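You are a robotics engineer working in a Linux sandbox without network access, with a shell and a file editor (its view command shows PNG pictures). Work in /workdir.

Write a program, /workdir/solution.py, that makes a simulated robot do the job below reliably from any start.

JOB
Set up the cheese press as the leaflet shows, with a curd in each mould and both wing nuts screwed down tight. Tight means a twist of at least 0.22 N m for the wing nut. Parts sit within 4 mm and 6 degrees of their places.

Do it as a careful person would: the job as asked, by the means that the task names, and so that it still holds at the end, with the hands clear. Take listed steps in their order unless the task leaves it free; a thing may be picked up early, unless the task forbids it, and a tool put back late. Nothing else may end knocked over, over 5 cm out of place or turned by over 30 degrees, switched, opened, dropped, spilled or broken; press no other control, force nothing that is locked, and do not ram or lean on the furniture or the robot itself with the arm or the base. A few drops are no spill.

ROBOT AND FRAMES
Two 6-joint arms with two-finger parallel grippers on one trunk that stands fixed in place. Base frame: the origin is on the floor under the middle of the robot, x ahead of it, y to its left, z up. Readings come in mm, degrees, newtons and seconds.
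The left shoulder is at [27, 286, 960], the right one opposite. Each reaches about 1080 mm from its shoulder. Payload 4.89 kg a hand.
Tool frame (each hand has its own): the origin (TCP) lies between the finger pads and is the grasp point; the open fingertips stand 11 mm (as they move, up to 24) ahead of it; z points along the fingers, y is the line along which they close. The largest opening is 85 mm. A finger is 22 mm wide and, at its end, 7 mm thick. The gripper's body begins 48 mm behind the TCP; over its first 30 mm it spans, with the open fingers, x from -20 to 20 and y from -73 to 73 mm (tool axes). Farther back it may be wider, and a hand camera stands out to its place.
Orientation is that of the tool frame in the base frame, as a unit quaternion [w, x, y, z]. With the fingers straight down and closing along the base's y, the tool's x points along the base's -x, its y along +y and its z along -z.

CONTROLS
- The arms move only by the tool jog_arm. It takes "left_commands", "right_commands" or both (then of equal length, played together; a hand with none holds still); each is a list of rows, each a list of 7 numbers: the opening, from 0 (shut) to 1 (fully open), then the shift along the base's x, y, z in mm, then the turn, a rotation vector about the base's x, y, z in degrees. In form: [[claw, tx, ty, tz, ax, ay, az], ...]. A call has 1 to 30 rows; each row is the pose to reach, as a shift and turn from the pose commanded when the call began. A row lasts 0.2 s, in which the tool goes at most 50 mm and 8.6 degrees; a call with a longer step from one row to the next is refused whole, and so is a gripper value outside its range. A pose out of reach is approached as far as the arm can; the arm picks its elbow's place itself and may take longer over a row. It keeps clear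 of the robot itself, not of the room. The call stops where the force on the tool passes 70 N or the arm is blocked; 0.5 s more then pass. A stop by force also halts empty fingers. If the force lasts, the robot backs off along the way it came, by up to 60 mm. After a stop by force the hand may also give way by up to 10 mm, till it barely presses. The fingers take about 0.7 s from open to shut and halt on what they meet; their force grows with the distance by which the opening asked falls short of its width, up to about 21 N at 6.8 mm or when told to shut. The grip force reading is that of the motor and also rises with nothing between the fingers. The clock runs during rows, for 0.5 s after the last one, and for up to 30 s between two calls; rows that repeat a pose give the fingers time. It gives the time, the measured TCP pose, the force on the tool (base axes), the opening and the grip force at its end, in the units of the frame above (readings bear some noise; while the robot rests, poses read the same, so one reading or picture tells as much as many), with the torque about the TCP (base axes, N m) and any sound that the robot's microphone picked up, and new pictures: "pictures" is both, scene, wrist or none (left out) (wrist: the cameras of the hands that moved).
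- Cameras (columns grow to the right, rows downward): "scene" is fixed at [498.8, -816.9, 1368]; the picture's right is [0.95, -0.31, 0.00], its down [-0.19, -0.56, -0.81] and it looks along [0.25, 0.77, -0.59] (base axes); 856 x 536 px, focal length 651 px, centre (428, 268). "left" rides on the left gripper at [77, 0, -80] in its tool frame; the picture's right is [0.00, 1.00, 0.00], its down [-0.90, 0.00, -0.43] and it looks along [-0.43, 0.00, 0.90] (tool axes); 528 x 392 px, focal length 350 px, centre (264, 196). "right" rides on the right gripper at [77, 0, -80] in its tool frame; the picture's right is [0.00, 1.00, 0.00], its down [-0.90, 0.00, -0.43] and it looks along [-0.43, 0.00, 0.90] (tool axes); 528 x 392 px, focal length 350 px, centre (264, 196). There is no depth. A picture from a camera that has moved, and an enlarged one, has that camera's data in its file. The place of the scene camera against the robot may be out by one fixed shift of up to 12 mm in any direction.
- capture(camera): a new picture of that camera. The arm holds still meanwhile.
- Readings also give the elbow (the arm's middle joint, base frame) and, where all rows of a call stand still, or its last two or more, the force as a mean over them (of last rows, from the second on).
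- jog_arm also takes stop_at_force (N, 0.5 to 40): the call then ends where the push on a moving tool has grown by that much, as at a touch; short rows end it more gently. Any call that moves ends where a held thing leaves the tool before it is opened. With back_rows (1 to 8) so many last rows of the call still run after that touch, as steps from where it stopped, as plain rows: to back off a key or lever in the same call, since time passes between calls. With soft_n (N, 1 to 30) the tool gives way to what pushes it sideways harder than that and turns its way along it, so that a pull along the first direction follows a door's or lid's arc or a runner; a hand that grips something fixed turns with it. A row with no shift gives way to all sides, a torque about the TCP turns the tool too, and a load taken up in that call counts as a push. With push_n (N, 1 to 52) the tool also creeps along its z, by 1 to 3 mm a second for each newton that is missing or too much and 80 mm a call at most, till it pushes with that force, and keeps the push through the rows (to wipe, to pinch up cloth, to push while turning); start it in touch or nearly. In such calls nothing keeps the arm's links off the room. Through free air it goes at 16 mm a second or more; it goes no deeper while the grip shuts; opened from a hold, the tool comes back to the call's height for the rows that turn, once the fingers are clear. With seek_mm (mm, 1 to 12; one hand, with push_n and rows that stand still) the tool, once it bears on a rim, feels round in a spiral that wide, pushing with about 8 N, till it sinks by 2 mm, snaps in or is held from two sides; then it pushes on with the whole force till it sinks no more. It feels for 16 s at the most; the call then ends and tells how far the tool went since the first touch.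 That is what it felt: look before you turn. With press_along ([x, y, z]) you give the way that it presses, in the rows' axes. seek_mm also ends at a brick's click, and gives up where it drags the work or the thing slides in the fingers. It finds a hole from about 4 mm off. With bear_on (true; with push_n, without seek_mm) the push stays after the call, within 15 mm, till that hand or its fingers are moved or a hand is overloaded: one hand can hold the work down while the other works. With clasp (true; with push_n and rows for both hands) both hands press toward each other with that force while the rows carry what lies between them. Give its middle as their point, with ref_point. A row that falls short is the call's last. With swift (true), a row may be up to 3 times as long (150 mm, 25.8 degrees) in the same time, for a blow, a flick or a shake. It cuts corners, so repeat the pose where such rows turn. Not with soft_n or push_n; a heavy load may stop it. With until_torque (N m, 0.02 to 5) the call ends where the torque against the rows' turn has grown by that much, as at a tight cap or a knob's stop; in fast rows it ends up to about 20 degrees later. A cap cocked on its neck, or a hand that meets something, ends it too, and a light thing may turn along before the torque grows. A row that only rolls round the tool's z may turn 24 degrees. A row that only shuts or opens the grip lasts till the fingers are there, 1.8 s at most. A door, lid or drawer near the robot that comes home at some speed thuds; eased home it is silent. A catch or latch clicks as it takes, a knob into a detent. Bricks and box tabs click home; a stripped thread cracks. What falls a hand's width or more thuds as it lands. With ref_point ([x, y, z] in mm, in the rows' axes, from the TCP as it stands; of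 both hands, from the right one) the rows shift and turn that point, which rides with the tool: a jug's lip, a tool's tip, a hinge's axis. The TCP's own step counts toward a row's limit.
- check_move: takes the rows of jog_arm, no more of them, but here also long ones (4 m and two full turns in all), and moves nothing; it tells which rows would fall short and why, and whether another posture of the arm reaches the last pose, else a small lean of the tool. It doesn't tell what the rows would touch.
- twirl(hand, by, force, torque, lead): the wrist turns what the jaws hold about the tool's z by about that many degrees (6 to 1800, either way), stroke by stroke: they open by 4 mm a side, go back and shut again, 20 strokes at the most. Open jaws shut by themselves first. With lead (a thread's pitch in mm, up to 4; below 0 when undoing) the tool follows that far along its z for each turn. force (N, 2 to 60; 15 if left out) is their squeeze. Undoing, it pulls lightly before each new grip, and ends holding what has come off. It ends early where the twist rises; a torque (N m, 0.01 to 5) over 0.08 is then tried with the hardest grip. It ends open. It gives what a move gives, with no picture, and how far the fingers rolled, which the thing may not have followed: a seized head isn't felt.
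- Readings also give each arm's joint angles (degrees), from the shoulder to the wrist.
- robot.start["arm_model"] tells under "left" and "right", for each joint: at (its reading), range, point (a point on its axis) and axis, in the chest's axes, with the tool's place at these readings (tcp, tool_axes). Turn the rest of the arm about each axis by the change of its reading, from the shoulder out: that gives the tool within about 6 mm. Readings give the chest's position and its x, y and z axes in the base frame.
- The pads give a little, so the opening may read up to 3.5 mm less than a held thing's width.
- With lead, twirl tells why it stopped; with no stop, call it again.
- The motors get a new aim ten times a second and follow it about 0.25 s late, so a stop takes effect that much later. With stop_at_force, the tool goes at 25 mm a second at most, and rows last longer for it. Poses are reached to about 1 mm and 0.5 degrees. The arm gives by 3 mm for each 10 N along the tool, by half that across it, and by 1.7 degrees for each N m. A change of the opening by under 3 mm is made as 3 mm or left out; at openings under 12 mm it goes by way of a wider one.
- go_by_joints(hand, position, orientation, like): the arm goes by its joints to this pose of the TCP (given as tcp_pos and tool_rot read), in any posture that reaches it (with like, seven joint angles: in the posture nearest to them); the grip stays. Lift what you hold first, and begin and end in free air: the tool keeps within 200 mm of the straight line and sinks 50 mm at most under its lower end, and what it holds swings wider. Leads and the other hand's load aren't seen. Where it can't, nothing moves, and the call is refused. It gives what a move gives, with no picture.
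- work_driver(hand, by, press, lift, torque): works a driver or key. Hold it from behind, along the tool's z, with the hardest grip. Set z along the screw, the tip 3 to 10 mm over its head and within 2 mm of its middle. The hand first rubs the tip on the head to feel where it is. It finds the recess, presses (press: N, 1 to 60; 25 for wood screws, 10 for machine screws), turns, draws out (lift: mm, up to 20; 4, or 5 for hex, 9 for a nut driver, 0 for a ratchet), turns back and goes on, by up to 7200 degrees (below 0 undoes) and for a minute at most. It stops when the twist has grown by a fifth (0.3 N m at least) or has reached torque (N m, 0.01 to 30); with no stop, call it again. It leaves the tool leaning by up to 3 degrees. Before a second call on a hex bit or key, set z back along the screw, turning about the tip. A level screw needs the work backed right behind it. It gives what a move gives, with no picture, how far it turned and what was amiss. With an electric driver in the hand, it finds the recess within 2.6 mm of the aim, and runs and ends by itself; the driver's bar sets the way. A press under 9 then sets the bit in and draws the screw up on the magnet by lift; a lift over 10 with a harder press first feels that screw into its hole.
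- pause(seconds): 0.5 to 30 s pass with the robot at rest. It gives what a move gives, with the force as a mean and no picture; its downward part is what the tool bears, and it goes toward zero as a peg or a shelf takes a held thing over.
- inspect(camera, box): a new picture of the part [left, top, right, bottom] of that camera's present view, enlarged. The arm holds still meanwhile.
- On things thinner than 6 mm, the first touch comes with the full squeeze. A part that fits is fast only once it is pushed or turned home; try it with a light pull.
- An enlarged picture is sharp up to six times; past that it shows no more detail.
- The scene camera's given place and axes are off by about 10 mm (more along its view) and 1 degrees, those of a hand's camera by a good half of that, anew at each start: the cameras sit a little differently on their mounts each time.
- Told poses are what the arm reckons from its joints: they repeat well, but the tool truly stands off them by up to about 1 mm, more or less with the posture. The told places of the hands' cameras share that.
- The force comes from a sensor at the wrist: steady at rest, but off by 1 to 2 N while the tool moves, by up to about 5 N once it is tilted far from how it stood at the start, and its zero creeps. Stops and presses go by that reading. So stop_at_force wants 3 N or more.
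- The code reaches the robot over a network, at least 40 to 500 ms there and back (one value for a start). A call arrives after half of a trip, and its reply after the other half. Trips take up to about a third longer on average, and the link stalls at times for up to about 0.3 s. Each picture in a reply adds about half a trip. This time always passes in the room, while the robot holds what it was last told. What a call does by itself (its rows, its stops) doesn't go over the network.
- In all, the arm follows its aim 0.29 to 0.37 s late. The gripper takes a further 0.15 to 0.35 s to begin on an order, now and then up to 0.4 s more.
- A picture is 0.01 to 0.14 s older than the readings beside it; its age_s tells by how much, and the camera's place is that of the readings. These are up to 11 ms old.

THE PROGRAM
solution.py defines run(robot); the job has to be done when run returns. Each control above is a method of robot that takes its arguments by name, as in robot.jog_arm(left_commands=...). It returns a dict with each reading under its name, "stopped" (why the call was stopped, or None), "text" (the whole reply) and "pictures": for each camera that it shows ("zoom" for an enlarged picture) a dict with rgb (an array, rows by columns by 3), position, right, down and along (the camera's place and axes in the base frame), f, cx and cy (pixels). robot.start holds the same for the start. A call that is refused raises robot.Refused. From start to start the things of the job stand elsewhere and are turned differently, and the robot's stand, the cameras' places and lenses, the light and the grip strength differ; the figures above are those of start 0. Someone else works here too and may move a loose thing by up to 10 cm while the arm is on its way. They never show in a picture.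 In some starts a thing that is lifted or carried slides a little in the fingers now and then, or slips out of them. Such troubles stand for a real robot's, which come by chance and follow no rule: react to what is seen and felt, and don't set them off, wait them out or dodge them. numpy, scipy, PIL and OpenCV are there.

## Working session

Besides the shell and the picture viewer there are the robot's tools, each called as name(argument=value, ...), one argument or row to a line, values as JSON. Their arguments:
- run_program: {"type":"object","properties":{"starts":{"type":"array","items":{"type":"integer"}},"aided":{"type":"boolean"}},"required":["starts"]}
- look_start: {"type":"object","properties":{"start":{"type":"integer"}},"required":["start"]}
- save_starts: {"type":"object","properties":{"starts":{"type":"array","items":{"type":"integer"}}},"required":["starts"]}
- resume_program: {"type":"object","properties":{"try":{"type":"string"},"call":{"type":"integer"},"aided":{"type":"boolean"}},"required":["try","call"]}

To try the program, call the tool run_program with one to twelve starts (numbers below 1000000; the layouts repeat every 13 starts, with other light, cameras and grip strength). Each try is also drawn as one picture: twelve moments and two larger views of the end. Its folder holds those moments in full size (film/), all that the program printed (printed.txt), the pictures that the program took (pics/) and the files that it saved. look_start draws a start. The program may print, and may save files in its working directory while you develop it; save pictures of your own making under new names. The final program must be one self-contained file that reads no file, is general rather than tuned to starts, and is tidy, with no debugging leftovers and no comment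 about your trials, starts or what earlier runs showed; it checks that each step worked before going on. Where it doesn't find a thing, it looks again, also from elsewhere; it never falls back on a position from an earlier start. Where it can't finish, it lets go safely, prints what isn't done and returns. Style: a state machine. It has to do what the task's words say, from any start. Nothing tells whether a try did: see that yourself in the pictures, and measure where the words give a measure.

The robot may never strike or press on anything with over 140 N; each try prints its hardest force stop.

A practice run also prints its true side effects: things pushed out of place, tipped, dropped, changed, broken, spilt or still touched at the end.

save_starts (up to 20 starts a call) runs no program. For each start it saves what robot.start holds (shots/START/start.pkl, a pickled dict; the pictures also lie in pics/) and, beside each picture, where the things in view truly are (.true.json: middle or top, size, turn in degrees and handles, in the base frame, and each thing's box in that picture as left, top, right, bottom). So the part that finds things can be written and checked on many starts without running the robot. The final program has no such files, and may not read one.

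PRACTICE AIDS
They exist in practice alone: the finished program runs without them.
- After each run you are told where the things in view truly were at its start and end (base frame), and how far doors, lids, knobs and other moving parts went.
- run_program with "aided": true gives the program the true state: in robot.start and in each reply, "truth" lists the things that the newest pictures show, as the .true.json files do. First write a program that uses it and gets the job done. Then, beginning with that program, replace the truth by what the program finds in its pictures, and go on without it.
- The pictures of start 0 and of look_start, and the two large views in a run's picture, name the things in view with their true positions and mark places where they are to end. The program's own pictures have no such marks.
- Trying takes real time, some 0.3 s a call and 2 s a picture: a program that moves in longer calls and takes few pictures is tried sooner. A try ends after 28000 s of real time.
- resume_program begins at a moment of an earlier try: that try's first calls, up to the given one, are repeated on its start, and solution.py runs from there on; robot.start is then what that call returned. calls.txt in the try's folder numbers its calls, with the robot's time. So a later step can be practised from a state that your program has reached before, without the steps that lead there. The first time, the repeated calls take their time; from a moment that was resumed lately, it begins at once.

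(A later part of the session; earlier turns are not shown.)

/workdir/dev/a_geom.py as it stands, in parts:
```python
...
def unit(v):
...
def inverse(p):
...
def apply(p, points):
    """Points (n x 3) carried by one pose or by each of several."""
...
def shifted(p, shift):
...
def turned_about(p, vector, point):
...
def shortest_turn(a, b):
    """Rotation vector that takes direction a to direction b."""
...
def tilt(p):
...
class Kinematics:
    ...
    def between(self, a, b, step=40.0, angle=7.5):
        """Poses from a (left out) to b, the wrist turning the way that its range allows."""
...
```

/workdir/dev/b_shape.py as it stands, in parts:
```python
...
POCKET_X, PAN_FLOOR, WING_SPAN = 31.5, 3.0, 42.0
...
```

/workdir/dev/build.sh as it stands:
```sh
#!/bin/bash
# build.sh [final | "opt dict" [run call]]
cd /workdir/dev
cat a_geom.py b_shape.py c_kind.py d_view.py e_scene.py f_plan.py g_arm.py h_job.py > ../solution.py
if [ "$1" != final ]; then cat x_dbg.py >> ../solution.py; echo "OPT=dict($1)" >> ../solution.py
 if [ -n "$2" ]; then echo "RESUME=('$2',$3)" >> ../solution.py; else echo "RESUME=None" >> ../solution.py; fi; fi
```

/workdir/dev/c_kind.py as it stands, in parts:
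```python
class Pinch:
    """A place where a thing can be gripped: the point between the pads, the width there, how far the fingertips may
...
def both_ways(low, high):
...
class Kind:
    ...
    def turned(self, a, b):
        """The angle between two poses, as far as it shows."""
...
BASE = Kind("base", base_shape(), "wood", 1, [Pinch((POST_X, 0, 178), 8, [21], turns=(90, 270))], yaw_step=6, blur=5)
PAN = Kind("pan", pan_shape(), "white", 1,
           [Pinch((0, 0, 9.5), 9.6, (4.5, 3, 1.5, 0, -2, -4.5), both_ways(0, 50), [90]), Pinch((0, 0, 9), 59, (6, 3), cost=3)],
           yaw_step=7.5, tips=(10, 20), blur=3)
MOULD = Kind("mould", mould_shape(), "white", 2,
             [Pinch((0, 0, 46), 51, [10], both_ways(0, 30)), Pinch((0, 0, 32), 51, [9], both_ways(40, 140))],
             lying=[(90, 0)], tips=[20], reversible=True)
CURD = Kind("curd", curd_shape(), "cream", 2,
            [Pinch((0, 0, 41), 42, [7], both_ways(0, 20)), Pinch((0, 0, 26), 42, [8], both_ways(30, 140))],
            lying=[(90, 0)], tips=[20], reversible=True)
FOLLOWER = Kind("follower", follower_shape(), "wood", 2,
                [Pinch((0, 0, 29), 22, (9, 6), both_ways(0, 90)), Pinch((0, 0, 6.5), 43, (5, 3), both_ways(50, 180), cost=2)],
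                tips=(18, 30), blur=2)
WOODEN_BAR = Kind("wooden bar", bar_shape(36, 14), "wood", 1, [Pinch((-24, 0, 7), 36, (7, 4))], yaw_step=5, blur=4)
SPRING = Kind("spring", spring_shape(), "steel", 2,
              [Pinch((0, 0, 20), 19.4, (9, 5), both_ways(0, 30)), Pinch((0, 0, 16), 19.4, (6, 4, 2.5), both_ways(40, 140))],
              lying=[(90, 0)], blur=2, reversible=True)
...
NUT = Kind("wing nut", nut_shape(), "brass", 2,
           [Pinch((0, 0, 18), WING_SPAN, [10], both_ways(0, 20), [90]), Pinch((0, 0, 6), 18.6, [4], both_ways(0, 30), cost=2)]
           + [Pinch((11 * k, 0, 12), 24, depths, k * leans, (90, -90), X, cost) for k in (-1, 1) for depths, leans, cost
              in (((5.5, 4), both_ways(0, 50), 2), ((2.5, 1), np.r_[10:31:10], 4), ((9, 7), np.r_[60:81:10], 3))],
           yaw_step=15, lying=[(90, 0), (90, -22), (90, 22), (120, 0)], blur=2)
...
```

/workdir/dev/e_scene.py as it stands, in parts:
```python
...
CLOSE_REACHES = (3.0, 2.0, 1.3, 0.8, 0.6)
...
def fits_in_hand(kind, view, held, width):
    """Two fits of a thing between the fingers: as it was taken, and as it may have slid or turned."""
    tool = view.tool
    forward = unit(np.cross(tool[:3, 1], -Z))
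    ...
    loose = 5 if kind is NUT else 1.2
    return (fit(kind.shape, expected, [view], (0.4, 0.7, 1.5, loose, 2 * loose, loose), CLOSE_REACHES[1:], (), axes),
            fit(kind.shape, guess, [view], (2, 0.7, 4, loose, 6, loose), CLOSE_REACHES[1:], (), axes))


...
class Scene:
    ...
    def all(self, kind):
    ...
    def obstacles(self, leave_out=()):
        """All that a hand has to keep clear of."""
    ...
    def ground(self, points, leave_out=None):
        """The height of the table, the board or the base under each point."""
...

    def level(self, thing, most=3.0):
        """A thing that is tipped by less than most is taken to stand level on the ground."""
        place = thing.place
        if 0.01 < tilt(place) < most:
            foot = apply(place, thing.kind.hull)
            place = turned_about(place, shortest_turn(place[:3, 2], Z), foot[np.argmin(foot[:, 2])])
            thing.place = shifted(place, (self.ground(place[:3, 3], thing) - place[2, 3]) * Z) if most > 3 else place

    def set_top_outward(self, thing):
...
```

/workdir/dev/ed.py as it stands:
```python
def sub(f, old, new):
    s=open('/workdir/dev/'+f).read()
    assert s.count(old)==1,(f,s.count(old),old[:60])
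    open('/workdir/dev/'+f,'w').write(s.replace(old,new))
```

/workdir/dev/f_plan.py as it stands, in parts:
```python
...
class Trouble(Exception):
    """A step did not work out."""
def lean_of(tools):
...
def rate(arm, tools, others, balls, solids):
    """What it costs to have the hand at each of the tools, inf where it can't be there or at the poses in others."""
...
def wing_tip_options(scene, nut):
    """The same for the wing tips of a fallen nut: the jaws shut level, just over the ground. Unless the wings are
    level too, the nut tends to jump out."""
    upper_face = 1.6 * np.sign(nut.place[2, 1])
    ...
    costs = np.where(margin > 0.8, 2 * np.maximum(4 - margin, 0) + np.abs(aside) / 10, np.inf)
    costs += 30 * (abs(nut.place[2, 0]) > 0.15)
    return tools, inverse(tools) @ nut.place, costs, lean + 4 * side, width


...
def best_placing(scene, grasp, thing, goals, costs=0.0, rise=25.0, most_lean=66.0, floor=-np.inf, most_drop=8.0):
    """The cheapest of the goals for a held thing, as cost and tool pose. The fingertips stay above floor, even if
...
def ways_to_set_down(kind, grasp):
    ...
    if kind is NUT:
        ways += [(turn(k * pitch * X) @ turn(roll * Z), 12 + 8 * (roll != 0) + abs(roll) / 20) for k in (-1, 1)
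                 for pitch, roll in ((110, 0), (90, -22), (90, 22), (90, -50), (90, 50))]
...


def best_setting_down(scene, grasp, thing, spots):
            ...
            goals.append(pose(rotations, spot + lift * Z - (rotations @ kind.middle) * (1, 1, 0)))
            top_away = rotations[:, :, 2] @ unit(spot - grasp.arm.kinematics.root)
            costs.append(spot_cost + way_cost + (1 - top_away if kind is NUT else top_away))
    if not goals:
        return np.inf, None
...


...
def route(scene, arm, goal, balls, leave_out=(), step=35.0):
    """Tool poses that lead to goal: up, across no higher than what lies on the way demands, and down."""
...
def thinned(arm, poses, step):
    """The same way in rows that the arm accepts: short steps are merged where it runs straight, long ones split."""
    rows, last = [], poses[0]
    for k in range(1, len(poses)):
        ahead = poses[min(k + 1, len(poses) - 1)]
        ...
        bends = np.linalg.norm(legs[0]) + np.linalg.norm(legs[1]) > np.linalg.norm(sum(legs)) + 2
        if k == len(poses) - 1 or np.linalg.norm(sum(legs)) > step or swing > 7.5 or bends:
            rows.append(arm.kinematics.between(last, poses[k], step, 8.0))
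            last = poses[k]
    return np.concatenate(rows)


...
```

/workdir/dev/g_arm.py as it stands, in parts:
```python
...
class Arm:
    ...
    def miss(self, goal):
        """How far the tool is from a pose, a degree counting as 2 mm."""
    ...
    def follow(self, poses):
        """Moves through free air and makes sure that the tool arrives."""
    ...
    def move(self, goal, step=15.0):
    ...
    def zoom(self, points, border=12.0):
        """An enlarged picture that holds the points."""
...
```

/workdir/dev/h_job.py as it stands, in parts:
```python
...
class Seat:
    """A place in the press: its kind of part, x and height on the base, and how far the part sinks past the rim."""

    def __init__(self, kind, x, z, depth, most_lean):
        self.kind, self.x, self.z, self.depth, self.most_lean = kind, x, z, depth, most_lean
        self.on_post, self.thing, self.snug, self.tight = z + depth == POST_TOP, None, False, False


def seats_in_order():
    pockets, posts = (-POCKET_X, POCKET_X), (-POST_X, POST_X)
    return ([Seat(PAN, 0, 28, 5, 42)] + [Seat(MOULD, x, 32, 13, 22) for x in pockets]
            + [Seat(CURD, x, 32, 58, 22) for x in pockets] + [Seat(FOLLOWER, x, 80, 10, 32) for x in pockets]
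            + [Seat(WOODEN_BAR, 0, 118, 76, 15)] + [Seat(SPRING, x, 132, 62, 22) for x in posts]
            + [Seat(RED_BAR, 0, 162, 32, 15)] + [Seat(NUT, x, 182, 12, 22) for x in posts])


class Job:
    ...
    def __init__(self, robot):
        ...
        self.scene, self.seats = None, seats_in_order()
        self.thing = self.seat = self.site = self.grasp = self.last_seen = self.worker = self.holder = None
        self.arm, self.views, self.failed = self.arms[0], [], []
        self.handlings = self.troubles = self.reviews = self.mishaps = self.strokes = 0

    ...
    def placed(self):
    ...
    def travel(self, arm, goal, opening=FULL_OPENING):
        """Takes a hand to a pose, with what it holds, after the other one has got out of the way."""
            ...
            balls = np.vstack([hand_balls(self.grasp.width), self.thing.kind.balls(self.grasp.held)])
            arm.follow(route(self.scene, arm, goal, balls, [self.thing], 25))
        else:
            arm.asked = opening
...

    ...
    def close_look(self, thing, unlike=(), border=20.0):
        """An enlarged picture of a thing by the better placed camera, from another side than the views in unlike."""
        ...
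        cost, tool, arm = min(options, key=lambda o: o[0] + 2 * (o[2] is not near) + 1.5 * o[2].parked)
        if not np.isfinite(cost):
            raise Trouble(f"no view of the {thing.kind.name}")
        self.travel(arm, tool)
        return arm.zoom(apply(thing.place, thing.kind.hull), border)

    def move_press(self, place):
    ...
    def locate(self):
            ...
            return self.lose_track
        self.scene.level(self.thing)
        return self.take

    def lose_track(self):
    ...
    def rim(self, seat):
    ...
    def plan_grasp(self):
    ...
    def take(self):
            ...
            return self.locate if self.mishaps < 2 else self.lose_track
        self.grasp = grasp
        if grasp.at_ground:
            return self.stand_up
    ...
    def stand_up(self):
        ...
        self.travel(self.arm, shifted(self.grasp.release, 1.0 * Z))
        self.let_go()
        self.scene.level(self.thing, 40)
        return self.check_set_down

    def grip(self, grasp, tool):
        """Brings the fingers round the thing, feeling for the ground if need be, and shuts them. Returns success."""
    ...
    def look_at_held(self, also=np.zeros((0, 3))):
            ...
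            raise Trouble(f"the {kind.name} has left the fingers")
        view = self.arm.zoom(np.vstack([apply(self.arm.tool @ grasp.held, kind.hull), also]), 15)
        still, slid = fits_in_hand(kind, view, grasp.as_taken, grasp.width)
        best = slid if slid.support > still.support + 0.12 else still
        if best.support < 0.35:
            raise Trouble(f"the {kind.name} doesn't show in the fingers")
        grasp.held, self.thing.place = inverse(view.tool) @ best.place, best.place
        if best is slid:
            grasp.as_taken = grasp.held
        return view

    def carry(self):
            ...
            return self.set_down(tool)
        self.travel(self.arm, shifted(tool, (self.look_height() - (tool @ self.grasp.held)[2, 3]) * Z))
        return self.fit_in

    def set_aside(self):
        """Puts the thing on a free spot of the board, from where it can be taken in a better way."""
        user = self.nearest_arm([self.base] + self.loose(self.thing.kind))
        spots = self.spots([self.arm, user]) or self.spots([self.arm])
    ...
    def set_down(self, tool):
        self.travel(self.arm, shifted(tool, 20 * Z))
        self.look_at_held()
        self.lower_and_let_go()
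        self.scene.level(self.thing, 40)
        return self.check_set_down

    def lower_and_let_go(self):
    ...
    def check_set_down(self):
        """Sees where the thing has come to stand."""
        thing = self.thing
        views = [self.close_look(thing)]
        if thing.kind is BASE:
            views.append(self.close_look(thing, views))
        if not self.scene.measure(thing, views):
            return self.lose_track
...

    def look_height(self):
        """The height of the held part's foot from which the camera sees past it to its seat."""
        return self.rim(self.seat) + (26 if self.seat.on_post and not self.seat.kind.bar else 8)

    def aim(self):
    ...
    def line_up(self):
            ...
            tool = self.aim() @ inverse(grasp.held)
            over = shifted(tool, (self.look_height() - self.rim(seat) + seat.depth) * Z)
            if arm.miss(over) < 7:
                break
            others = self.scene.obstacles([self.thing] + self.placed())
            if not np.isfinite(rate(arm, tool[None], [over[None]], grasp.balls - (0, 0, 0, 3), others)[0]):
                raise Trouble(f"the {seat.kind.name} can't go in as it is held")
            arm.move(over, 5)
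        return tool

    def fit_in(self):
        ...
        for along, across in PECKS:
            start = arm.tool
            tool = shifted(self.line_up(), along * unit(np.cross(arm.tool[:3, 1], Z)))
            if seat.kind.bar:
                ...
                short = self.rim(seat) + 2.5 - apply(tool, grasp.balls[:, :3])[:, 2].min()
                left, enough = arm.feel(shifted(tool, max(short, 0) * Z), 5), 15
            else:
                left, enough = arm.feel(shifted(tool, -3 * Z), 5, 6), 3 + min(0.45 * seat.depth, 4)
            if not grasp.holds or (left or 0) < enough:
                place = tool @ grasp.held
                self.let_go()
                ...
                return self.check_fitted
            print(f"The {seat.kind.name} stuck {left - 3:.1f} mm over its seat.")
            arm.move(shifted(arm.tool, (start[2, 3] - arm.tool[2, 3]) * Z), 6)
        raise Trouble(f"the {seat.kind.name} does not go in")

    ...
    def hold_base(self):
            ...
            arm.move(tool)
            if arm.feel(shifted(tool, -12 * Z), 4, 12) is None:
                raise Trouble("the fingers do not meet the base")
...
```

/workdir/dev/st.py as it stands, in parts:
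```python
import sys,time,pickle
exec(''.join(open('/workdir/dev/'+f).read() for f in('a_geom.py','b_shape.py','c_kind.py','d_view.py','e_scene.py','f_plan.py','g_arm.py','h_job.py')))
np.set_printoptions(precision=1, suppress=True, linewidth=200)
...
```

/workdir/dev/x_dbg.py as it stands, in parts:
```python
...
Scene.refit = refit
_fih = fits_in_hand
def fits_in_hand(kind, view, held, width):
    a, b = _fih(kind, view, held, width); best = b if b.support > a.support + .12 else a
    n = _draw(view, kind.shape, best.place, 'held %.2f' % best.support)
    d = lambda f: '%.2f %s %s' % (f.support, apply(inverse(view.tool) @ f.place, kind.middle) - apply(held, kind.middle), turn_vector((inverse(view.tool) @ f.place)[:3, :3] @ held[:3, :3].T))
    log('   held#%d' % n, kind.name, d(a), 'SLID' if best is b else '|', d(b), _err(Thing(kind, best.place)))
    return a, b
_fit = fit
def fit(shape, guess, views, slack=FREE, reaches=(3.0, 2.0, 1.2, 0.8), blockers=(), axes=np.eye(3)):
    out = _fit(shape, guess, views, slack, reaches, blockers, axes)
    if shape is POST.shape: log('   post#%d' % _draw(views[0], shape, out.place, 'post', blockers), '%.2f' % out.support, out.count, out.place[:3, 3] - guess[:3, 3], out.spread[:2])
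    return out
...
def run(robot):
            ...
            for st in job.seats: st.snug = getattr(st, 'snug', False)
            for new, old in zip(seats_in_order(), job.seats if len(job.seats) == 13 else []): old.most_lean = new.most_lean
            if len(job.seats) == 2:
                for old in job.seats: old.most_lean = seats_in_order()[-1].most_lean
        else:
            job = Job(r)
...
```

```bash
cd /workdir/dev; python3 - <<'E'
from ed import sub
sub('f_plan.py','12 + 8 * (roll != 0) + abs(roll) / 20','20 + 8 * (roll != 0) + abs(roll) / 20')
sub('f_plan.py','''            top_away = rotations[:, :, 2] @ unit(spot - grasp.arm.kinematics.root)
            costs.append(spot_cost + way_cost + (1 - top_away if kind is NUT else top_away))
''','''            costs.append(spot_cost + way_cost + 2 * rotations[:, :, 2] @ unit(spot - grasp.arm.kinematics.root))
''')
sub('f_plan.py','''    rows, last = [], poses[0]
''','''    rows, last, angle = [], poses[0], min(step / 3, 8.0)
''')
sub('f_plan.py','''swing > 7.5 or bends:
            rows.append(arm.kinematics.between(last, poses[k], step, 8.0))
''','''swing > angle - 0.5 or bends:
            rows.append(arm.kinematics.between(last, poses[k], step, angle))
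''')
sub('e_scene.py','''    def level(self, thing, most=3.0):
        """A thing that is tipped by less than most is taken to stand level on the ground."""
        place = thing.place
        if 0.01 < tilt(place) < most:
            foot = apply(place, thing.kind.hull)
            place = turned_about(place, shortest_turn(place[:3, 2], Z), foot[np.argmin(foot[:, 2])])
            thing.place = shifted(place, (self.ground(place[:3, 3], thing) - place[2, 3]) * Z) if most > 3 else place
''','''    def let_settle(self, thing):
        """Tips a thing into the nearest of the ways in which it rests, and onto the ground if it is near that."""
        place, outline = thing.place, apply(thing.place, thing.kind.hull)
        excess = min((tilt(place) - lean for lean, _ in [(0, 0), *thing.kind.lying]), key=abs)
        place = turned_about(place, excess * unit(np.cross(place[:3, 2], Z)), outline[np.argmin(outline[:, 2])])
        gap = self.gap(thing.kind, place, leave_out=thing)[0]
        thing.place = shifted(place, -gap * Z) if gap < 6 and abs(excess) > 3 else place
''')
sub('e_scene.py','''    """Two fits of a thing between the fingers: as it was taken, and as it may have slid or turned."""
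''','''    """Two fits of a thing between the fingers: as it was taken, and as it may have slid or turned since."""
''')
sub('h_job.py','''        self.scene.level(self.thing)
        return self.take
''','''        if tilt(self.thing.place) < 3:
            self.scene.let_settle(self.thing)
        return self.take
''')
sub('h_job.py','''        self.let_go()
        self.scene.level(self.thing, 40)
        return self.check_set_down

    def grip''','''        self.let_go()
        return self.check_set_down

    def grip''')
sub('h_job.py','''        self.travel(self.arm, shifted(tool, 20 * Z))
        self.look_at_held()
        self.lower_and_let_go()
        self.scene.level(self.thing, 40)
        return self.check_set_down
''','''        """Takes the thing to where this tool pose puts it, and lowers it unless it has shifted on the way."""
        self.travel(self.arm, shifted(tool, 20 * Z))
        planned = apply(self.arm.tool @ self.grasp.held, self.thing.kind.hull)
        self.look_at_held()
        if np.abs(apply(self.thing.place, self.thing.kind.hull) - planned).max() > 12:
            return self.carry
        self.lower_and_let_go()
        return self.check_set_down
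''')
sub('h_job.py','''        thing = self.thing
        views = [self.close_look(thing)]
        if thing.kind is BASE:
''','''        thing = self.thing
        self.scene.let_settle(thing)
        views = [self.close_look(thing)]
        if thing.kind is BASE:
''')
sub('h_job.py','''        """Puts the thing on a free spot of the board, from where it can be taken in a better way."""
''','''        """Puts the thing on a free spot of the board, from where it can be taken in a better way, or else back."""
''')
sub('h_job.py','''        if not np.isfinite(cost):
            raise Trouble(f"no place to put the {self.thing.kind.name}")
''','''        if not np.isfinite(cost):
            cost, tool = best_placing(self.scene, self.grasp, self.thing, self.taken_from[None])
        if not np.isfinite(cost):
            raise Trouble(f"no place to put the {self.thing.kind.name}")
''')
sub('h_job.py','''        self.grasp = grasp
        if grasp.at_ground:''','''        self.grasp, self.taken_from = grasp, thing.place
        if grasp.at_ground:''')
sub('h_job.py','''        self.thing = self.seat = self.site = self.grasp = self.last_seen = self.worker = self.holder = None
''','''        self.thing = self.seat = self.site = self.grasp = self.taken_from = self.last_seen = None
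        self.worker = self.holder = None
''')
sub('h_job.py','''            arm.follow(route(self.scene, arm, goal, balls, [self.thing], 25))
''','''            arm.follow(route(self.scene, arm, goal, balls, [self.thing], 6 if self.thing.kind is BASE else 25))
''')
sub('h_job.py','''        view = self.arm.zoom(np.vstack([apply(self.arm.tool @ grasp.held, kind.hull), also]), 15)
        still, slid = fits_in_hand(kind, view, grasp.as_taken, grasp.width)
        best = slid if slid.support > still.support + 0.12 else still
        if best.support < 0.35:
            raise Trouble(f"the {kind.name} doesn't show in the fingers")
        grasp.held, self.thing.place = inverse(view.tool) @ best.place, best.place
        if best is slid:
            grasp.as_taken = grasp.held
        return view
''','''        self.thing.place = self.arm.tool @ grasp.held
        view = self.arm.zoom(np.vstack([apply(self.thing.place, kind.hull), also]), 15)
        if kind is BASE:
            best, slid = self.scene.refit(self.thing, [view], (6, 6, 2, 1, 1, 8), 30), True
        else:
            best, slid = fit_in_hand(kind, view, grasp.as_taken, grasp.width)
        if best.support < 0.35:
            raise Trouble(f"the {kind.name} doesn't show in the fingers")
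        grasp.held, self.thing.place = inverse(view.tool) @ best.place, best.place
        if slid:
            grasp.as_taken = grasp.held
        return view
''')
sub('e_scene.py','''def fits_in_hand(kind, view, held, width):
    """Two fits of a thing between the fingers: as it was taken, and as it may have slid or turned since."""
''','''def fit_in_hand(kind, view, held, width):
    """The fit of a thing between the fingers, and whether it has slid. The farther, the clearer that has to show,
    above all in a spring, whose coils look alike."""
''')
sub('e_scene.py','''    return (fit(kind.shape, expected, [view], (0.4, 0.7, 1.5, loose, 2 * loose, loose), CLOSE_REACHES[1:], (), axes),
            fit(kind.shape, guess, [view], (2, 0.7, 4, loose, 6, loose), CLOSE_REACHES[1:], (), axes))
''','''    still = fit(kind.shape, expected, [view], (0.4, 0.7, 1.5, loose, 2 * loose, loose), CLOSE_REACHES[1:], (), axes)
    slid = fit(kind.shape, guess, [view], (2, 0.7, 4, loose, 6, loose), CLOSE_REACHES[1:], (), axes)
    way = np.linalg.norm(apply(slid.place, kind.middle) - apply(expected, kind.middle)) + kind.turned(expected, slid.place) / 2
    has_slid = slid.support > still.support + 0.07 + way * (0.02 if kind is SPRING else 0.002)
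    return slid if has_slid else still, has_slid
''')
# bars: look from aside
sub('h_job.py','''        self.travel(self.arm, shifted(tool, (self.look_height() - (tool @ self.grasp.held)[2, 3]) * Z))
        return self.fit_in
''','''        self.travel(self.arm, self.looking_pose(tool))
        return self.fit_in
''')
sub('h_job.py','''    def look_height(self):
        """The height of the held part's foot from which the camera sees past it to its seat."""
        return self.rim(self.seat) + (26 if self.seat.on_post and not self.seat.kind.bar else 8)
''','''    def over_seat(self, tool):
        """The tool pose raised until the camera sees the seat under the held part."""
        return shifted(tool, (self.rim(self.seat) + (26 if self.seat.on_post else 8) - (tool @ self.grasp.held)[2, 3]) * Z)

    def looking_pose(self, tool):
        """The same, but beside the posts for a bar, which would hide them."""
        inward = tool[:3, 1] * np.sign(tool[:3, 1] @ (self.arm.kinematics.root - tool[:3, 3]))
        return shifted(self.over_seat(tool), 45 * self.seat.kind.bar * inward)
''')
sub('h_job.py','''            over = shifted(tool, (self.look_height() - self.rim(seat) + seat.depth) * Z)
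            if arm.miss(over) < 7:
                break
            others = self.scene.obstacles([self.thing] + self.placed())
            if not np.isfinite(rate(arm, tool[None], [over[None]], grasp.balls - (0, 0, 0, 3), others)[0]):
                raise Trouble(f"the {seat.kind.name} can't go in as it is held")
            arm.move(over, 5)
        return tool
''','''            if arm.miss(self.looking_pose(tool)) < 7:
                break
            others = self.scene.obstacles([self.thing] + self.placed())
            if not np.isfinite(rate(arm, tool[None], [self.over_seat(tool)[None]], grasp.balls - (0, 0, 0, 3), others)[0]):
                raise Trouble(f"the {seat.kind.name} can't go in as it is held")
            arm.move(self.looking_pose(tool), 5)
        if seat.kind.bar:
            arm.move(self.over_seat(tool), 10)
        return tool
''')
sub('h_job.py','''            start = arm.tool
            tool = shifted(self.line_up()''','''            tool = shifted(self.line_up()''')
sub('h_job.py','''            arm.move(shifted(arm.tool, (start[2, 3] - arm.tool[2, 3]) * Z), 6)
''','''            arm.move(self.over_seat(arm.tool), 6)
            arm.move(self.looking_pose(tool), 10)
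''')
sub('h_job.py','''                left, enough = arm.feel(shifted(tool, max(short, 0) * Z), 5), 15
            else:
                left, enough = arm.feel(shifted(tool, -3 * Z), 5, 6), 3 + min(0.45 * seat.depth, 4)
            if not grasp.holds or (left or 0) < enough:
''','''                left = arm.feel(shifted(tool, max(short, 0) * Z), 5) or 0
            else:
                left = (arm.feel(shifted(tool, -3 * Z), 5, 6) or 0) - 3
            if not grasp.holds or left < seat.free_fall:
''')
sub('h_job.py','stuck {left - 3:.1f} mm','stuck {left:.1f} mm')
sub('h_job.py','''    """A place in the press: its kind of part, x and height on the base, and how far the part sinks past the rim."""

    def __init__(self, kind, x, z, depth, most_lean):
        self.kind, self.x, self.z, self.depth, self.most_lean = kind, x, z, depth, most_lean
''','''    """A place in the press: its kind of part, x and height on the base, how far the part sinks past the rim, how far
    the hand may lean, and from how high the part finds its own way down."""

    def __init__(self, kind, x, z, depth, most_lean, free_fall=4.0):
        self.kind, self.x, self.z, self.depth, self.most_lean, self.free_fall = kind, x, z, depth, most_lean, free_fall
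''')
sub('h_job.py','''    return ([Seat(PAN, 0, 28, 5, 42)] + [Seat(MOULD, x, 32, 13, 22) for x in pockets]
            + [Seat(CURD, x, 32, 58, 22) for x in pockets] + [Seat(FOLLOWER, x, 80, 10, 32) for x in pockets]
            + [Seat(WOODEN_BAR, 0, 118, 76, 15)] + [Seat(SPRING, x, 132, 62, 22) for x in posts]
''','''    return ([Seat(PAN, 0, 28, 5, 42, 2.25)] + [Seat(MOULD, x, 32, 13, 22) for x in pockets]
            + [Seat(CURD, x, 32, 58, 22, 15) for x in pockets] + [Seat(FOLLOWER, x, 80, 10, 32) for x in pockets]
            + [Seat(WOODEN_BAR, 0, 118, 76, 15)] + [Seat(SPRING, x, 132, 62, 22, 42) for x in posts]
''')
sub('h_job.py','arm.feel(shifted(tool, -12 * Z), 4, 12) is None','arm.feel(shifted(tool, -22 * Z), 4, 22) is None')
sub('x_dbg.py','''_fih = fits_in_hand
def fits_in_hand(kind, view, held, width):
    a, b = _fih(kind, view, held, width); best = b if b.support > a.support + .12 else a
''','''_fih = fit_in_hand
def fit_in_hand(kind, view, held, width):
    best, slid = _fih(kind, view, held, width); a, b = _S['fits'][-2:]
''')
sub('x_dbg.py','''    return a, b
''','''    return best, slid
''')
sub('x_dbg.py','''    out = _fit(shape, guess, views, slack, reaches, blockers, axes)
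''','''    out = _fit(shape, guess, views, slack, reaches, blockers, axes); _S['fits'] = _S.get('fits', [])[-1:] + [out]
''')
sub('x_dbg.py','''old.most_lean = new.most_lean
''','''old.most_lean, old.free_fall = new.most_lean, new.free_fall
''')
sub('x_dbg.py','''old.most_lean = seats_in_order()[-1].most_lean
''','''old.most_lean, old.free_fall = 22, 4
''')
E
grep -n "level(\|look_height" [a-h]_*.py
export OMP_NUM_THREADS=1 OPENBLAS_NUM_THREADS=1
cat > t9.py <<'E'
exec(open('st.py').read())
for r,c in (('022_start6',34),('022_start6',424),('022_start5',373),('022_start11',34),('022_start12',358),('022_start4',434),('022_start12',310),('022_start3',340)):
  j=state(r,c); j.seats=seats_in_order(); j.seat=j.seats[-1]; j.site=None; j.failed=[]
  for nut in j.scene.all(NUT):
    if nut.place[2,3]>800: continue
    j.thing=nut; t0=time.time()
    try:
        g=j.plan_grasp(); tool=g.release
        print(r,c,nut.middle,'%.0f'%tilt(nut.place),g.arm.side,g.family[0],'cost %.1f'%(g.cost),'lean %.0f -> %.0f'%(lean_of(g.tool),lean_of(tool)),'tilt %.0f'%tilt(tool@g.held),'low %.1f'%(apply(tool@g.held,NUT.hull)[:,2].min()-j.scene.table-12),'%.1fs'%(time.time()-t0))
    except Trouble as e: print(r,c,nut.middle,e)
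E
python3 t9.py
```

```text
022_start6 34 [ 993.6 -288.2  751.1] 88 right wing tips cost 4.8 lean 25 -> 4 tilt 110 low 2.2 2.8s
022_start6 34 [ 790.4 -399.7  751.3] 88 right wing tips cost 3.6 lean 25 -> 63 tilt 0 low -0.0 7.1s
022_start6 424 [1003.1 -287.7  747.9] 100 right 5 cost 4.1 lean 20 -> 0 tilt 90 low -0.0 1.0s
022_start5 373 [ 745.7 -227.6  750.8] 91 right 2 cost 3.7 lean 19 -> 20 tilt 110 low 5.3 4.0s
022_start5 373 [ 955.  -183.9  739.4] no way to take the wing nut
022_start11 34 [ 711.5 -347.6  751.2] 90 right wing tips cost 2.6 lean 0 -> 58 tilt 32 low 0.0 7.4s
022_start11 34 [ 958.1 -294.5  738.4] 90 right 3 cost 12.2 lean 16 -> 36 tilt 110 low 7.5 0.3s
022_start12 358 [ 800.6 -384.6  751.6] 98 right 3 cost 5.9 lean 10 -> 22 tilt 110 low 4.3 1.4s
022_start12 358 [ 811.9 -355.5  754.9] 0 right 1 cost 2.6 lean 0 -> 0 tilt 0 low 182.0 0.1s
022_start4 434 [ 727.6 -278.8  751.3] 90 right 2 cost 3.5 lean 20 -> 20 tilt 110 low 5.3 4.6s
022_start4 434 [ 759.7 -170.1  754. ] no way to take the wing nut
022_start12 310 [ 809.7 -328.5  751.2] 91 right 2 cost 5.4 lean 19 -> 20 tilt 110 low 4.1 1.4s
022_start12 310 [ 797.2 -372.6  751.3] 90 right 2 cost 4.0 lean 19 -> 20 tilt 110 low 5.3 3.3s
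022_start3 340 [ 728.1 -172.3  751.2] 89 right 2 cost 4.0 lean 19 -> 20 tilt 110 low 5.3 4.6s
022_start3 340 [ 721.4 -108.4  750.9] 90 right 2 cost 3.4 lean 9 -> 22 tilt 110 low 7.1 2.4s
```

```bash
cd /workdir/dev; python3 - <<'E'
from ed import sub
sub('f_plan.py','''    costs += 30 * (abs(nut.place[2, 0]) > 0.15)
''','''    costs += 30 * (tilt(nut.place) < 108 or abs(nut.place[2, 0]) > 0.2)
''')
sub('f_plan.py','''the jaws shut level, just over the ground. Unless the wings are
    level too, the nut tends to jump out."""''','''the jaws shut level, just over the ground. Unless it rests on
    both its wings, the nut tends to jump out."""''')
sub('c_kind.py','''           [Pinch((0, 0, 18), WING_SPAN, [10], both_ways(0, 20), [90]), Pinch((0, 0, 6), 18.6, [4], both_ways(0, 30), cost=2)]
''','''           [Pinch((0, 0, 18), WING_SPAN, (10, 6), both_ways(0, 50), [90]),
            Pinch((0, 0, 7), 18.6, (4.5, 2), both_ways(0, 50), cost=2)]
''')
sub('c_kind.py','((2.5, 1), np.r_[10:31:10], 4)','((2.5, 1, -0.5), np.r_[10:31:10], 4)')
E
export OMP_NUM_THREADS=1 OPENBLAS_NUM_THREADS=1; python3 t9.py; ./build.sh "only=1,noscrew=1,bad=5"
```

```text
022_start6 34 [ 993.6 -288.2  751.1] 88 right 3 cost 9.3 lean 13 -> 22 tilt 110 low 1.7 3.2s
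022_start6 34 [ 790.4 -399.7  751.3] 88 right 2 cost 4.6 lean 3 -> 20 tilt 110 low 5.3 5.6s
022_start6 424 [1003.1 -287.7  747.9] 100 right 5 cost 4.1 lean 20 -> 0 tilt 90 low -0.0 0.9s
022_start5 373 [ 745.7 -227.6  750.8] 91 right 2 cost 3.7 lean 19 -> 20 tilt 110 low 5.3 4.4s
022_start5 373 [ 955.  -183.9  739.4] no way to take the wing nut
022_start11 34 [ 711.5 -347.6  751.2] 90 right 2 cost 4.3 lean 1 -> 20 tilt 110 low 5.3 8.2s
022_start11 34 [ 958.1 -294.5  738.4] 90 right 3 cost 8.3 lean 1 -> 28 tilt 110 low 4.7 0.9s
022_start12 358 [ 800.6 -384.6  751.6] 98 right 3 cost 6.2 lean 10 -> 22 tilt 110 low 2.9 2.3s
022_start12 358 [ 811.9 -355.5  754.9] 0 right 1 cost 2.6 lean 0 -> 0 tilt 0 low 182.0 0.1s
022_start4 434 [ 727.6 -278.8  751.3] 90 right 2 cost 3.5 lean 20 -> 20 tilt 110 low 5.3 6.3s
022_start4 434 [ 759.7 -170.1  754. ] no way to take the wing nut
022_start12 310 [ 809.7 -328.5  751.2] 91 right 3 cost 5.8 lean 9 -> 22 tilt 110 low 2.9 1.9s
022_start12 310 [ 797.2 -372.6  751.3] 90 right 2 cost 4.0 lean 19 -> 20 tilt 110 low 5.3 5.3s
022_start3 340 [ 728.1 -172.3  751.2] 89 right 2 cost 4.0 lean 19 -> 20 tilt 110 low 5.3 7.4s
022_start3 340 [ 721.4 -108.4  750.9] 90 right 2 cost 3.4 lean 9 -> 22 tilt 110 low 7.1 3.5s
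```

run_program(
  starts=[3,4,5,6,7,8,9,11],
  aided=true,
)

```text
start 3: the program ran to its end; ended at 327 s after 152 calls; force stops 0; side effects: none; picture: runs/023_start3/film.png
truly, at the start (base frame, mm): cheese press base middle [836.0, 60.0, 839.0], turned -173.0 degrees; whey pan middle [950.0, 260.0, 750.0], turned -90.0 degrees; cheese mould middle [738.0, 397.0, 771.0], turned 116.0 degrees; fresh curd middle [770.0, 205.0, 766.0], turned -90.0 degrees; press follower middle [810.0, 425.0, 756.0], turned -90.0 degrees; press spring middle [757.0, -273.0, 757.0], turned 21.0 degrees; cheese mould middle [635.0, 304.0, 755.0], turned -89.0 degrees; fresh curd middle [845.0, 219.0, 766.0], turned -10.0 degrees; press follower middle [1007.0, 408.0, 757.0], turned -163.0 degrees; press spring middle [993.0, -145.0, 757.0], turned 90.0 degrees; wooden press bar middle [865.0, -215.0, 758.0], turned -90.0 degrees; red top bar middle [945.0, -215.0, 757.0], turned -90.0 degrees; wing nut middle [718.0, -109.0, 751.0], turned -159.0 degrees; wing nut middle [726.0, -174.0, 751.0], turned -125.0 degrees
truly, at the end (base frame, mm): cheese press base middle [805.0, 8.0, 839.0], turned 120.0 degrees; whey pan middle [950.0, 260.0, 750.0], turned -90.0 degrees; cheese mould middle [738.0, 397.0, 771.0], turned 116.0 degrees; fresh curd middle [770.0, 205.0, 766.0], turned -90.0 degrees; press follower middle [810.0, 425.0, 756.0], turned -90.0 degrees; press spring middle [757.0, -273.0, 757.0], turned 21.0 degrees; cheese mould middle [635.0, 304.0, 755.0], turned -89.0 degrees; fresh curd middle [845.0, 219.0, 766.0], turned -10.0 degrees; press follower middle [1008.0, 409.0, 757.0], turned -163.0 degrees; press spring middle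 [993.0, -145.0, 757.0], turned 90.0 degrees; wooden press bar middle [865.0, -215.0, 758.0], turned -90.0 degrees; red top bar middle [945.0, -215.0, 757.0], turned -90.0 degrees; wing nut middle [851.0, -70.0, 935.0], turned 1.0 degrees; wing nut middle [760.0, 86.0, 935.0], turned 16.0 degrees
placed 2 tight 0 troubles 0 reviews 0 handlings 7 real 443

start 4: the program ran to its end; ended at 529 s after 212 calls; force stops 0; side effects: none; picture: runs/023_start4/film.png
truly, at the start (base frame, mm): cheese press base middle [847.0, 2.0, 839.0], turned 180.0 degrees; whey pan middle [990.0, 345.0, 750.0], turned -37.0 degrees; cheese mould middle [703.0, 119.0, 771.0], turned 18.0 degrees; fresh curd middle [770.0, 155.0, 766.0], turned -90.0 degrees; press follower middle [682.0, 215.0, 756.0], turned -66.0 degrees; press spring middle [806.0, -247.0, 757.0], turned 154.0 degrees; cheese mould middle [730.0, 336.0, 771.0], turned 38.0 degrees; fresh curd middle [852.0, 261.0, 766.0], turned -5.0 degrees; press follower middle [879.0, 352.0, 761.0], turned 149.0 degrees; press spring middle [1021.0, -193.0, 740.0], turned 90.0 degrees; wooden press bar middle [865.0, -265.0, 758.0], turned -90.0 degrees; red top bar middle [945.0, -265.0, 757.0], turned -90.0 degrees; wing nut middle [777.0, -191.0, 751.0], turned 57.0 degrees; wing nut middle [727.0, -276.0, 751.0], turned -67.0 degrees; blue work board middle [845.0, -10.0, 740.0], turned -90.0 degrees
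truly, at the end (base frame, mm): cheese press base middle [758.0, -40.0, 839.0], turned 92.0 degrees; whey pan middle [990.0, 345.0, 750.0], turned -37.0 degrees; cheese mould middle [703.0, 119.0, 771.0], turned 18.0 degrees; fresh curd middle [770.0, 155.0, 766.0], turned -90.0 degrees; press follower middle [682.0, 215.0, 756.0], turned -66.0 degrees; press spring middle [806.0, -247.0, 757.0], turned 154.0 degrees; cheese mould middle [730.0, 336.0, 771.0], turned 38.0 degrees; fresh curd middle [852.0, 261.0, 766.0], turned -5.0 degrees; press follower middle [879.0, 352.0, 761.0], turned 150.0 degrees; press spring middle [1021.0, -193.0, 740.0], turned 90.0 degrees; wooden press bar middle [865.0, -265.0, 758.0], turned -90.0 degrees; red top bar middle [945.0, -265.0, 757.0], turned -90.0 degrees; wing nut middle [791.0, -179.0, 751.0], turned -5.0 degrees; wing nut middle [726.0, -318.0, 750.0], turned -82.0 degrees
placed 0 tight 0 troubles 0 reviews 3 handlings 5 real 641

start 5: the program ran to its end; ended at 703 s after 268 calls; force stops 0; side effects: none; picture: runs/023_start5/film.png
truly, at the start (base frame, mm): cheese press base middle [731.0, -3.0, 839.0], turned -8.0 degrees; whey pan middle [927.0, 149.0, 750.0], turned -63.0 degrees; cheese mould middle [585.0, 177.0, 755.0], turned -89.0 degrees; fresh curd middle [720.0, 155.0, 766.0], turned -90.0 degrees; press follower middle [792.0, 169.0, 761.0], turned 159.0 degrees; press spring middle [735.0, -160.0, 757.0], turned -54.0 degrees; cheese mould middle [686.0, 305.0, 771.0], turned -177.0 degrees; fresh curd middle [720.0, 235.0, 766.0], turned -90.0 degrees; press follower middle [829.0, 404.0, 749.0], turned -143.0 degrees; press spring middle [672.0, -200.0,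 757.0], turned -76.0 degrees; wooden press bar middle [815.0, -265.0, 758.0], turned -90.0 degrees; red top bar middle [895.0, -265.0, 757.0], turned -90.0 degrees; wing nut middle [955.0, -184.0, 740.0], turned -176.0 degrees; wing nut middle [743.0, -226.0, 751.0], turned -49.0 degrees; blue work board middle [795.0, -10.0, 740.0], turned -90.0 degrees
truly, at the end (base frame, mm): cheese press base middle [713.0, -9.0, 839.0], turned -89.0 degrees; whey pan middle [926.0, 149.0, 750.0], turned -64.0 degrees; cheese mould middle [585.0, 177.0, 755.0], turned -89.0 degrees; fresh curd middle [719.0, 156.0, 766.0], turned -90.0 degrees; press follower middle [791.0, 169.0, 761.0], turned 159.0 degrees; press spring middle [732.0, -159.0, 757.0], turned -55.0 degrees; cheese mould middle [685.0, 306.0, 771.0], turned -178.0 degrees; fresh curd middle [719.0, 236.0, 766.0], turned -90.0 degrees; press follower middle [829.0, 404.0, 749.0], turned -143.0 degrees; press spring middle [669.0, -199.0, 757.0], turned -77.0 degrees; wooden press bar middle [812.0, -265.0, 758.0], turned -90.0 degrees; red top bar middle [892.0, -265.0, 757.0], turned -90.0 degrees; wing nut middle [712.0, 80.0, 935.0], turned -88.0 degrees; wing nut middle [715.0, -99.0, 935.0], turned -104.0 degrees
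placed 2 tight 0 troubles 0 reviews 3 handlings 9 real 776

start 6: the program ran to its end; ended at 779 s after 305 calls; force stops 0; side effects: none; picture: runs/023_start6/film.png
truly, at the start (base frame, mm): cheese press base middle [807.0, -90.0, 839.0], turned 2.0 degrees; whey pan middle [1001.0, 90.0, 748.0], turned 89.0 degrees; cheese mould middle [856.0, 148.0, 771.0], turned 178.0 degrees; fresh curd middle [828.0, 77.0, 766.0], turned 92.0 degrees; press follower middle [828.0, 221.0, 761.0], turned -62.0 degrees; press spring middle [734.0, -375.0, 757.0], turned 45.0 degrees; cheese mould middle [637.0, 243.0, 755.0], turned 87.0 degrees; fresh curd middle [648.0, 80.0, 751.0], turned 91.0 degrees; press follower middle [912.0, 309.0, 761.0], turned -169.0 degrees; press spring middle [807.0, -276.0, 757.0], turned 82.0 degrees; wooden press bar middle [865.0, -315.0, 758.0], turned -90.0 degrees; red top bar middle [945.0, -315.0, 757.0], turned -90.0 degrees; wing nut middle [994.0, -288.0, 751.0], turned 32.0 degrees; wing nut middle [790.0, -400.0, 751.0], turned 23.0 degrees
truly, at the end (base frame, mm): cheese press base middle [759.0, -100.0, 839.0], turned -88.0 degrees; whey pan middle [1002.0, 90.0, 748.0], turned 89.0 degrees; cheese mould middle [856.0, 148.0, 771.0], turned 178.0 degrees; fresh curd middle [828.0, 77.0, 766.0], turned 92.0 degrees; press follower middle [828.0, 221.0, 761.0], turned -62.0 degrees; press spring middle [734.0, -375.0, 757.0], turned 45.0 degrees; cheese mould middle [637.0, 243.0, 755.0], turned 87.0 degrees; fresh curd middle [648.0, 80.0, 751.0], turned 91.0 degrees; press follower middle [912.0, 309.0, 761.0], turned -169.0 degrees; press spring middle [807.0, -276.0, 757.0], turned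 82.0 degrees; wooden press bar middle [865.0, -315.0, 758.0], turned -90.0 degrees; red top bar middle [945.0, -315.0, 757.0], turned -90.0 degrees; wing nut middle [762.0, -190.0, 935.0], turned 92.0 degrees; wing nut middle [756.0, -10.0, 935.0], turned 137.0 degrees
placed 2 tight 0 troubles 0 reviews 5 handlings 7 real 887

start 7: the program ran to its end; ended at 361 s after 163 calls; force stops 0; side effects: none; picture: runs/023_start7/film.png
truly, at the start (base frame, mm): cheese press base middle [850.0, -13.0, 839.0], turned -90.0 degrees; whey pan middle [868.0, 401.0, 738.0], turned -173.0 degrees; cheese mould middle [841.0, 159.0, 771.0], turned -102.0 degrees; fresh curd middle [776.0, 153.0, 766.0], turned -90.0 degrees; press follower middle [732.0, 82.0, 761.0], turned -70.0 degrees; press spring middle [997.0, -162.0, 757.0], turned -19.0 degrees; cheese mould middle [852.0, 288.0, 771.0], turned 154.0 degrees; fresh curd middle [654.0, 188.0, 751.0], turned 90.0 degrees; press follower middle [934.0, 236.0, 761.0], turned -114.0 degrees; press spring middle [780.0, -169.0, 757.0], turned 123.0 degrees; wooden press bar middle [869.0, -268.0, 758.0], turned -90.0 degrees; red top bar middle [949.0, -268.0, 757.0], turned -90.0 degrees; wing nut middle [726.0, -197.0, 751.0], turned 117.0 degrees; wing nut middle [721.0, -304.0, 751.0], turned -108.0 degrees; blue work board middle [850.0, -13.0, 740.0], turned -90.0 degrees
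truly, at the end (base frame, mm): cheese press base middle [832.0, -30.0, 839.0], turned -62.0 degrees; whey pan middle [868.0, 401.0, 738.0], turned -173.0 degrees; cheese mould middle [841.0, 159.0, 771.0], turned -102.0 degrees; fresh curd middle [776.0, 153.0, 766.0], turned -90.0 degrees; press follower middle [732.0, 82.0, 761.0], turned -70.0 degrees; press spring middle [997.0, -162.0, 757.0], turned -19.0 degrees; cheese mould middle [852.0, 288.0, 771.0], turned 154.0 degrees; fresh curd middle [654.0, 188.0, 751.0], turned 90.0 degrees; press follower middle [934.0, 236.0, 761.0], turned -114.0 degrees; press spring middle [780.0, -169.0, 757.0], turned 123.0 degrees; wooden press bar middle [869.0, -268.0, 758.0], turned -90.0 degrees; red top bar middle [949.0, -268.0, 757.0], turned -90.0 degrees; wing nut middle [875.0, -109.0, 935.0], turned 58.0 degrees; wing nut middle [789.0, 50.0, 935.0], turned 58.0 degrees
placed 2 tight 0 troubles 0 reviews 0 handlings 7 real 480

start 8: the program ran to its end; ended at 807 s after 349 calls; force stops 0; side effects: none; picture: runs/023_start8/film.png
truly, at the start (base frame, mm): cheese press base middle [821.0, -1.0, 839.0], turned 3.0 degrees; whey pan middle [900.0, 202.0, 750.0], turned -90.0 degrees; cheese mould middle [651.0, 40.0, 771.0], turned -136.0 degrees; fresh curd middle [785.0, 131.0, 766.0], turned 92.0 degrees; press follower middle [733.0, 341.0, 761.0], turned -124.0 degrees; press spring middle [967.0, -324.0, 740.0], turned -89.0 degrees; cheese mould middle [671.0, 129.0, 771.0], turned 53.0 degrees; fresh curd middle [655.0, 215.0, 766.0], turned -43.0 degrees; press follower middle [912.0, 318.0, 761.0], turned 151.0 degrees; press spring middle [762.0, -293.0, 757.0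], turned -55.0 degrees; wooden press bar middle [812.0, -272.0, 758.0], turned -90.0 degrees; red top bar middle [892.0, -272.0, 757.0], turned -90.0 degrees; wing nut middle [684.0, -348.0, 751.0], turned -31.0 degrees; wing nut middle [670.0, -272.0, 751.0], turned -82.0 degrees; blue work board middle [794.0, -17.0, 740.0], turned -90.0 degrees
truly, at the end (base frame, mm): cheese press base middle [739.0, -75.0, 839.0], turned -122.0 degrees; whey pan middle [900.0, 202.0, 750.0], turned -90.0 degrees; cheese mould middle [651.0, 40.0, 771.0], turned -136.0 degrees; fresh curd middle [785.0, 131.0, 766.0], turned 92.0 degrees; press follower middle [733.0, 341.0, 761.0], turned -124.0 degrees; press spring middle [967.0, -324.0, 740.0], turned -89.0 degrees; cheese mould middle [671.0, 129.0, 771.0], turned 53.0 degrees; fresh curd middle [655.0, 215.0, 766.0], turned -43.0 degrees; press follower middle [912.0, 318.0, 761.0], turned 151.0 degrees; press spring middle [762.0, -293.0, 757.0], turned -55.0 degrees; wooden press bar middle [812.0, -272.0, 758.0], turned -90.0 degrees; red top bar middle [892.0, -272.0, 757.0], turned -90.0 degrees; wing nut middle [691.0, -151.0, 935.0], turned -63.0 degrees; wing nut middle [787.0, 2.0, 935.0], turned 42.0 degrees
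placed 2 tight 0 troubles 0 reviews 4 handlings 11 real 961

start 9: the program ran to its end; ended at 452 s after 181 calls; force stops 0; side effects: none; picture: runs/023_start9/film.png
truly, at the start (base frame, mm): cheese press base middle [824.0, -40.0, 839.0], turned -6.0 degrees; whey pan middle [937.0, 263.0, 750.0], turned 118.0 degrees; cheese mould middle [657.0, 251.0, 771.0], turned 97.0 degrees; fresh curd middle [757.0, 79.0, 766.0], turned -17.0 degrees; press follower middle [800.0, 142.0, 761.0], turned 0.0 degrees; press spring middle [943.0, -215.0, 757.0], turned 80.0 degrees; cheese mould middle [739.0, 269.0, 771.0], turned -141.0 degrees; fresh curd middle [595.0, 55.0, 751.0], turned -87.0 degrees; press follower middle [820.0, 270.0, 761.0], turned -78.0 degrees; press spring middle [976.0, -377.0, 740.0], turned -94.0 degrees; wooden press bar middle [815.0, -315.0, 758.0], turned -90.0 degrees; red top bar middle [895.0, -315.0, 757.0], turned -90.0 degrees; wing nut middle [752.0, -352.0, 751.0], turned 92.0 degrees; wing nut middle [762.0, -294.0, 751.0], turned 106.0 degrees
truly, at the end (base frame, mm): cheese press base middle [741.0, -102.0, 839.0], turned 72.0 degrees; whey pan middle [937.0, 263.0, 750.0], turned 119.0 degrees; cheese mould middle [657.0, 251.0, 771.0], turned 97.0 degrees; fresh curd middle [757.0, 79.0, 766.0], turned -17.0 degrees; press follower middle [800.0, 142.0, 761.0], turned 0.0 degrees; press spring middle [943.0, -215.0, 757.0], turned 80.0 degrees; cheese mould middle [739.0, 269.0, 771.0], turned -141.0 degrees; fresh curd middle [595.0, 55.0, 751.0], turned -87.0 degrees; press follower middle [820.0, 270.0, 761.0], turned -78.0 degrees; press spring middle [976.0, -377.0, 740.0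], turned -94.0 degrees; wooden press bar middle [815.0, -315.0, 758.0], turned -90.0 degrees; red top bar middle [895.0, -315.0, 757.0], turned -90.0 degrees; wing nut middle [713.0, -187.0, 935.0], turned -167.0 degrees; wing nut middle [768.0, -16.0, 935.0], turned 28.0 degrees
placed 2 tight 0 troubles 0 reviews 1 handlings 7 real 556

start 11: the program ran to its end; ended at 336 s after 151 calls; force stops 0; side effects: none; picture: runs/023_start11/film.png
truly, at the start (base frame, mm): cheese press base middle [792.0, -68.0, 839.0], turned -90.0 degrees; whey pan middle [915.0, 84.0, 750.0], turned 75.0 degrees; cheese mould middle [648.0, 150.0, 771.0], turned -173.0 degrees; fresh curd middle [692.0, 37.0, 766.0], turned 94.0 degrees; press follower middle [688.0, 263.0, 761.0], turned -163.0 degrees; press spring middle [768.0, -259.0, 757.0], turned -37.0 degrees; cheese mould middle [766.0, 248.0, 771.0], turned 130.0 degrees; fresh curd middle [677.0, -37.0, 766.0], turned -142.0 degrees; press follower middle [858.0, 344.0, 749.0], turned 89.0 degrees; press spring middle [714.0, -399.0, 757.0], turned -90.0 degrees; wooden press bar middle [813.0, -323.0, 758.0], turned -90.0 degrees; red top bar middle [893.0, -322.0, 757.0], turned -90.0 degrees; wing nut middle [958.0, -293.0, 739.0], turned 162.0 degrees; wing nut middle [711.0, -347.0, 751.0], turned -64.0 degrees; blue work board middle [792.0, -68.0, 740.0], turned -90.0 degrees
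truly, at the end (base frame, mm): cheese press base middle [792.0, -69.0, 839.0], turned -90.0 degrees; whey pan middle [915.0, 84.0, 750.0], turned 75.0 degrees; cheese mould middle [648.0, 150.0, 771.0], turned -173.0 degrees; fresh curd middle [692.0, 37.0, 766.0], turned 94.0 degrees; press follower middle [688.0, 263.0, 761.0], turned -163.0 degrees; press spring middle [768.0, -259.0, 757.0], turned -37.0 degrees; cheese mould middle [766.0, 248.0, 771.0], turned 130.0 degrees; fresh curd middle [677.0, -37.0, 766.0], turned -142.0 degrees; press follower middle [858.0, 344.0, 749.0], turned 89.0 degrees; press spring middle [714.0, -399.0, 757.0], turned -90.0 degrees; wooden press bar middle [813.0, -323.0, 758.0], turned -90.0 degrees; red top bar middle [893.0, -322.0, 757.0], turned -90.0 degrees; wing nut middle [792.0, 21.0, 935.0], turned -14.0 degrees; wing nut middle [793.0, -159.0, 935.0], turned 76.0 degrees
placed 2 tight 0 troubles 0 reviews 1 handlings 5 real 441
```

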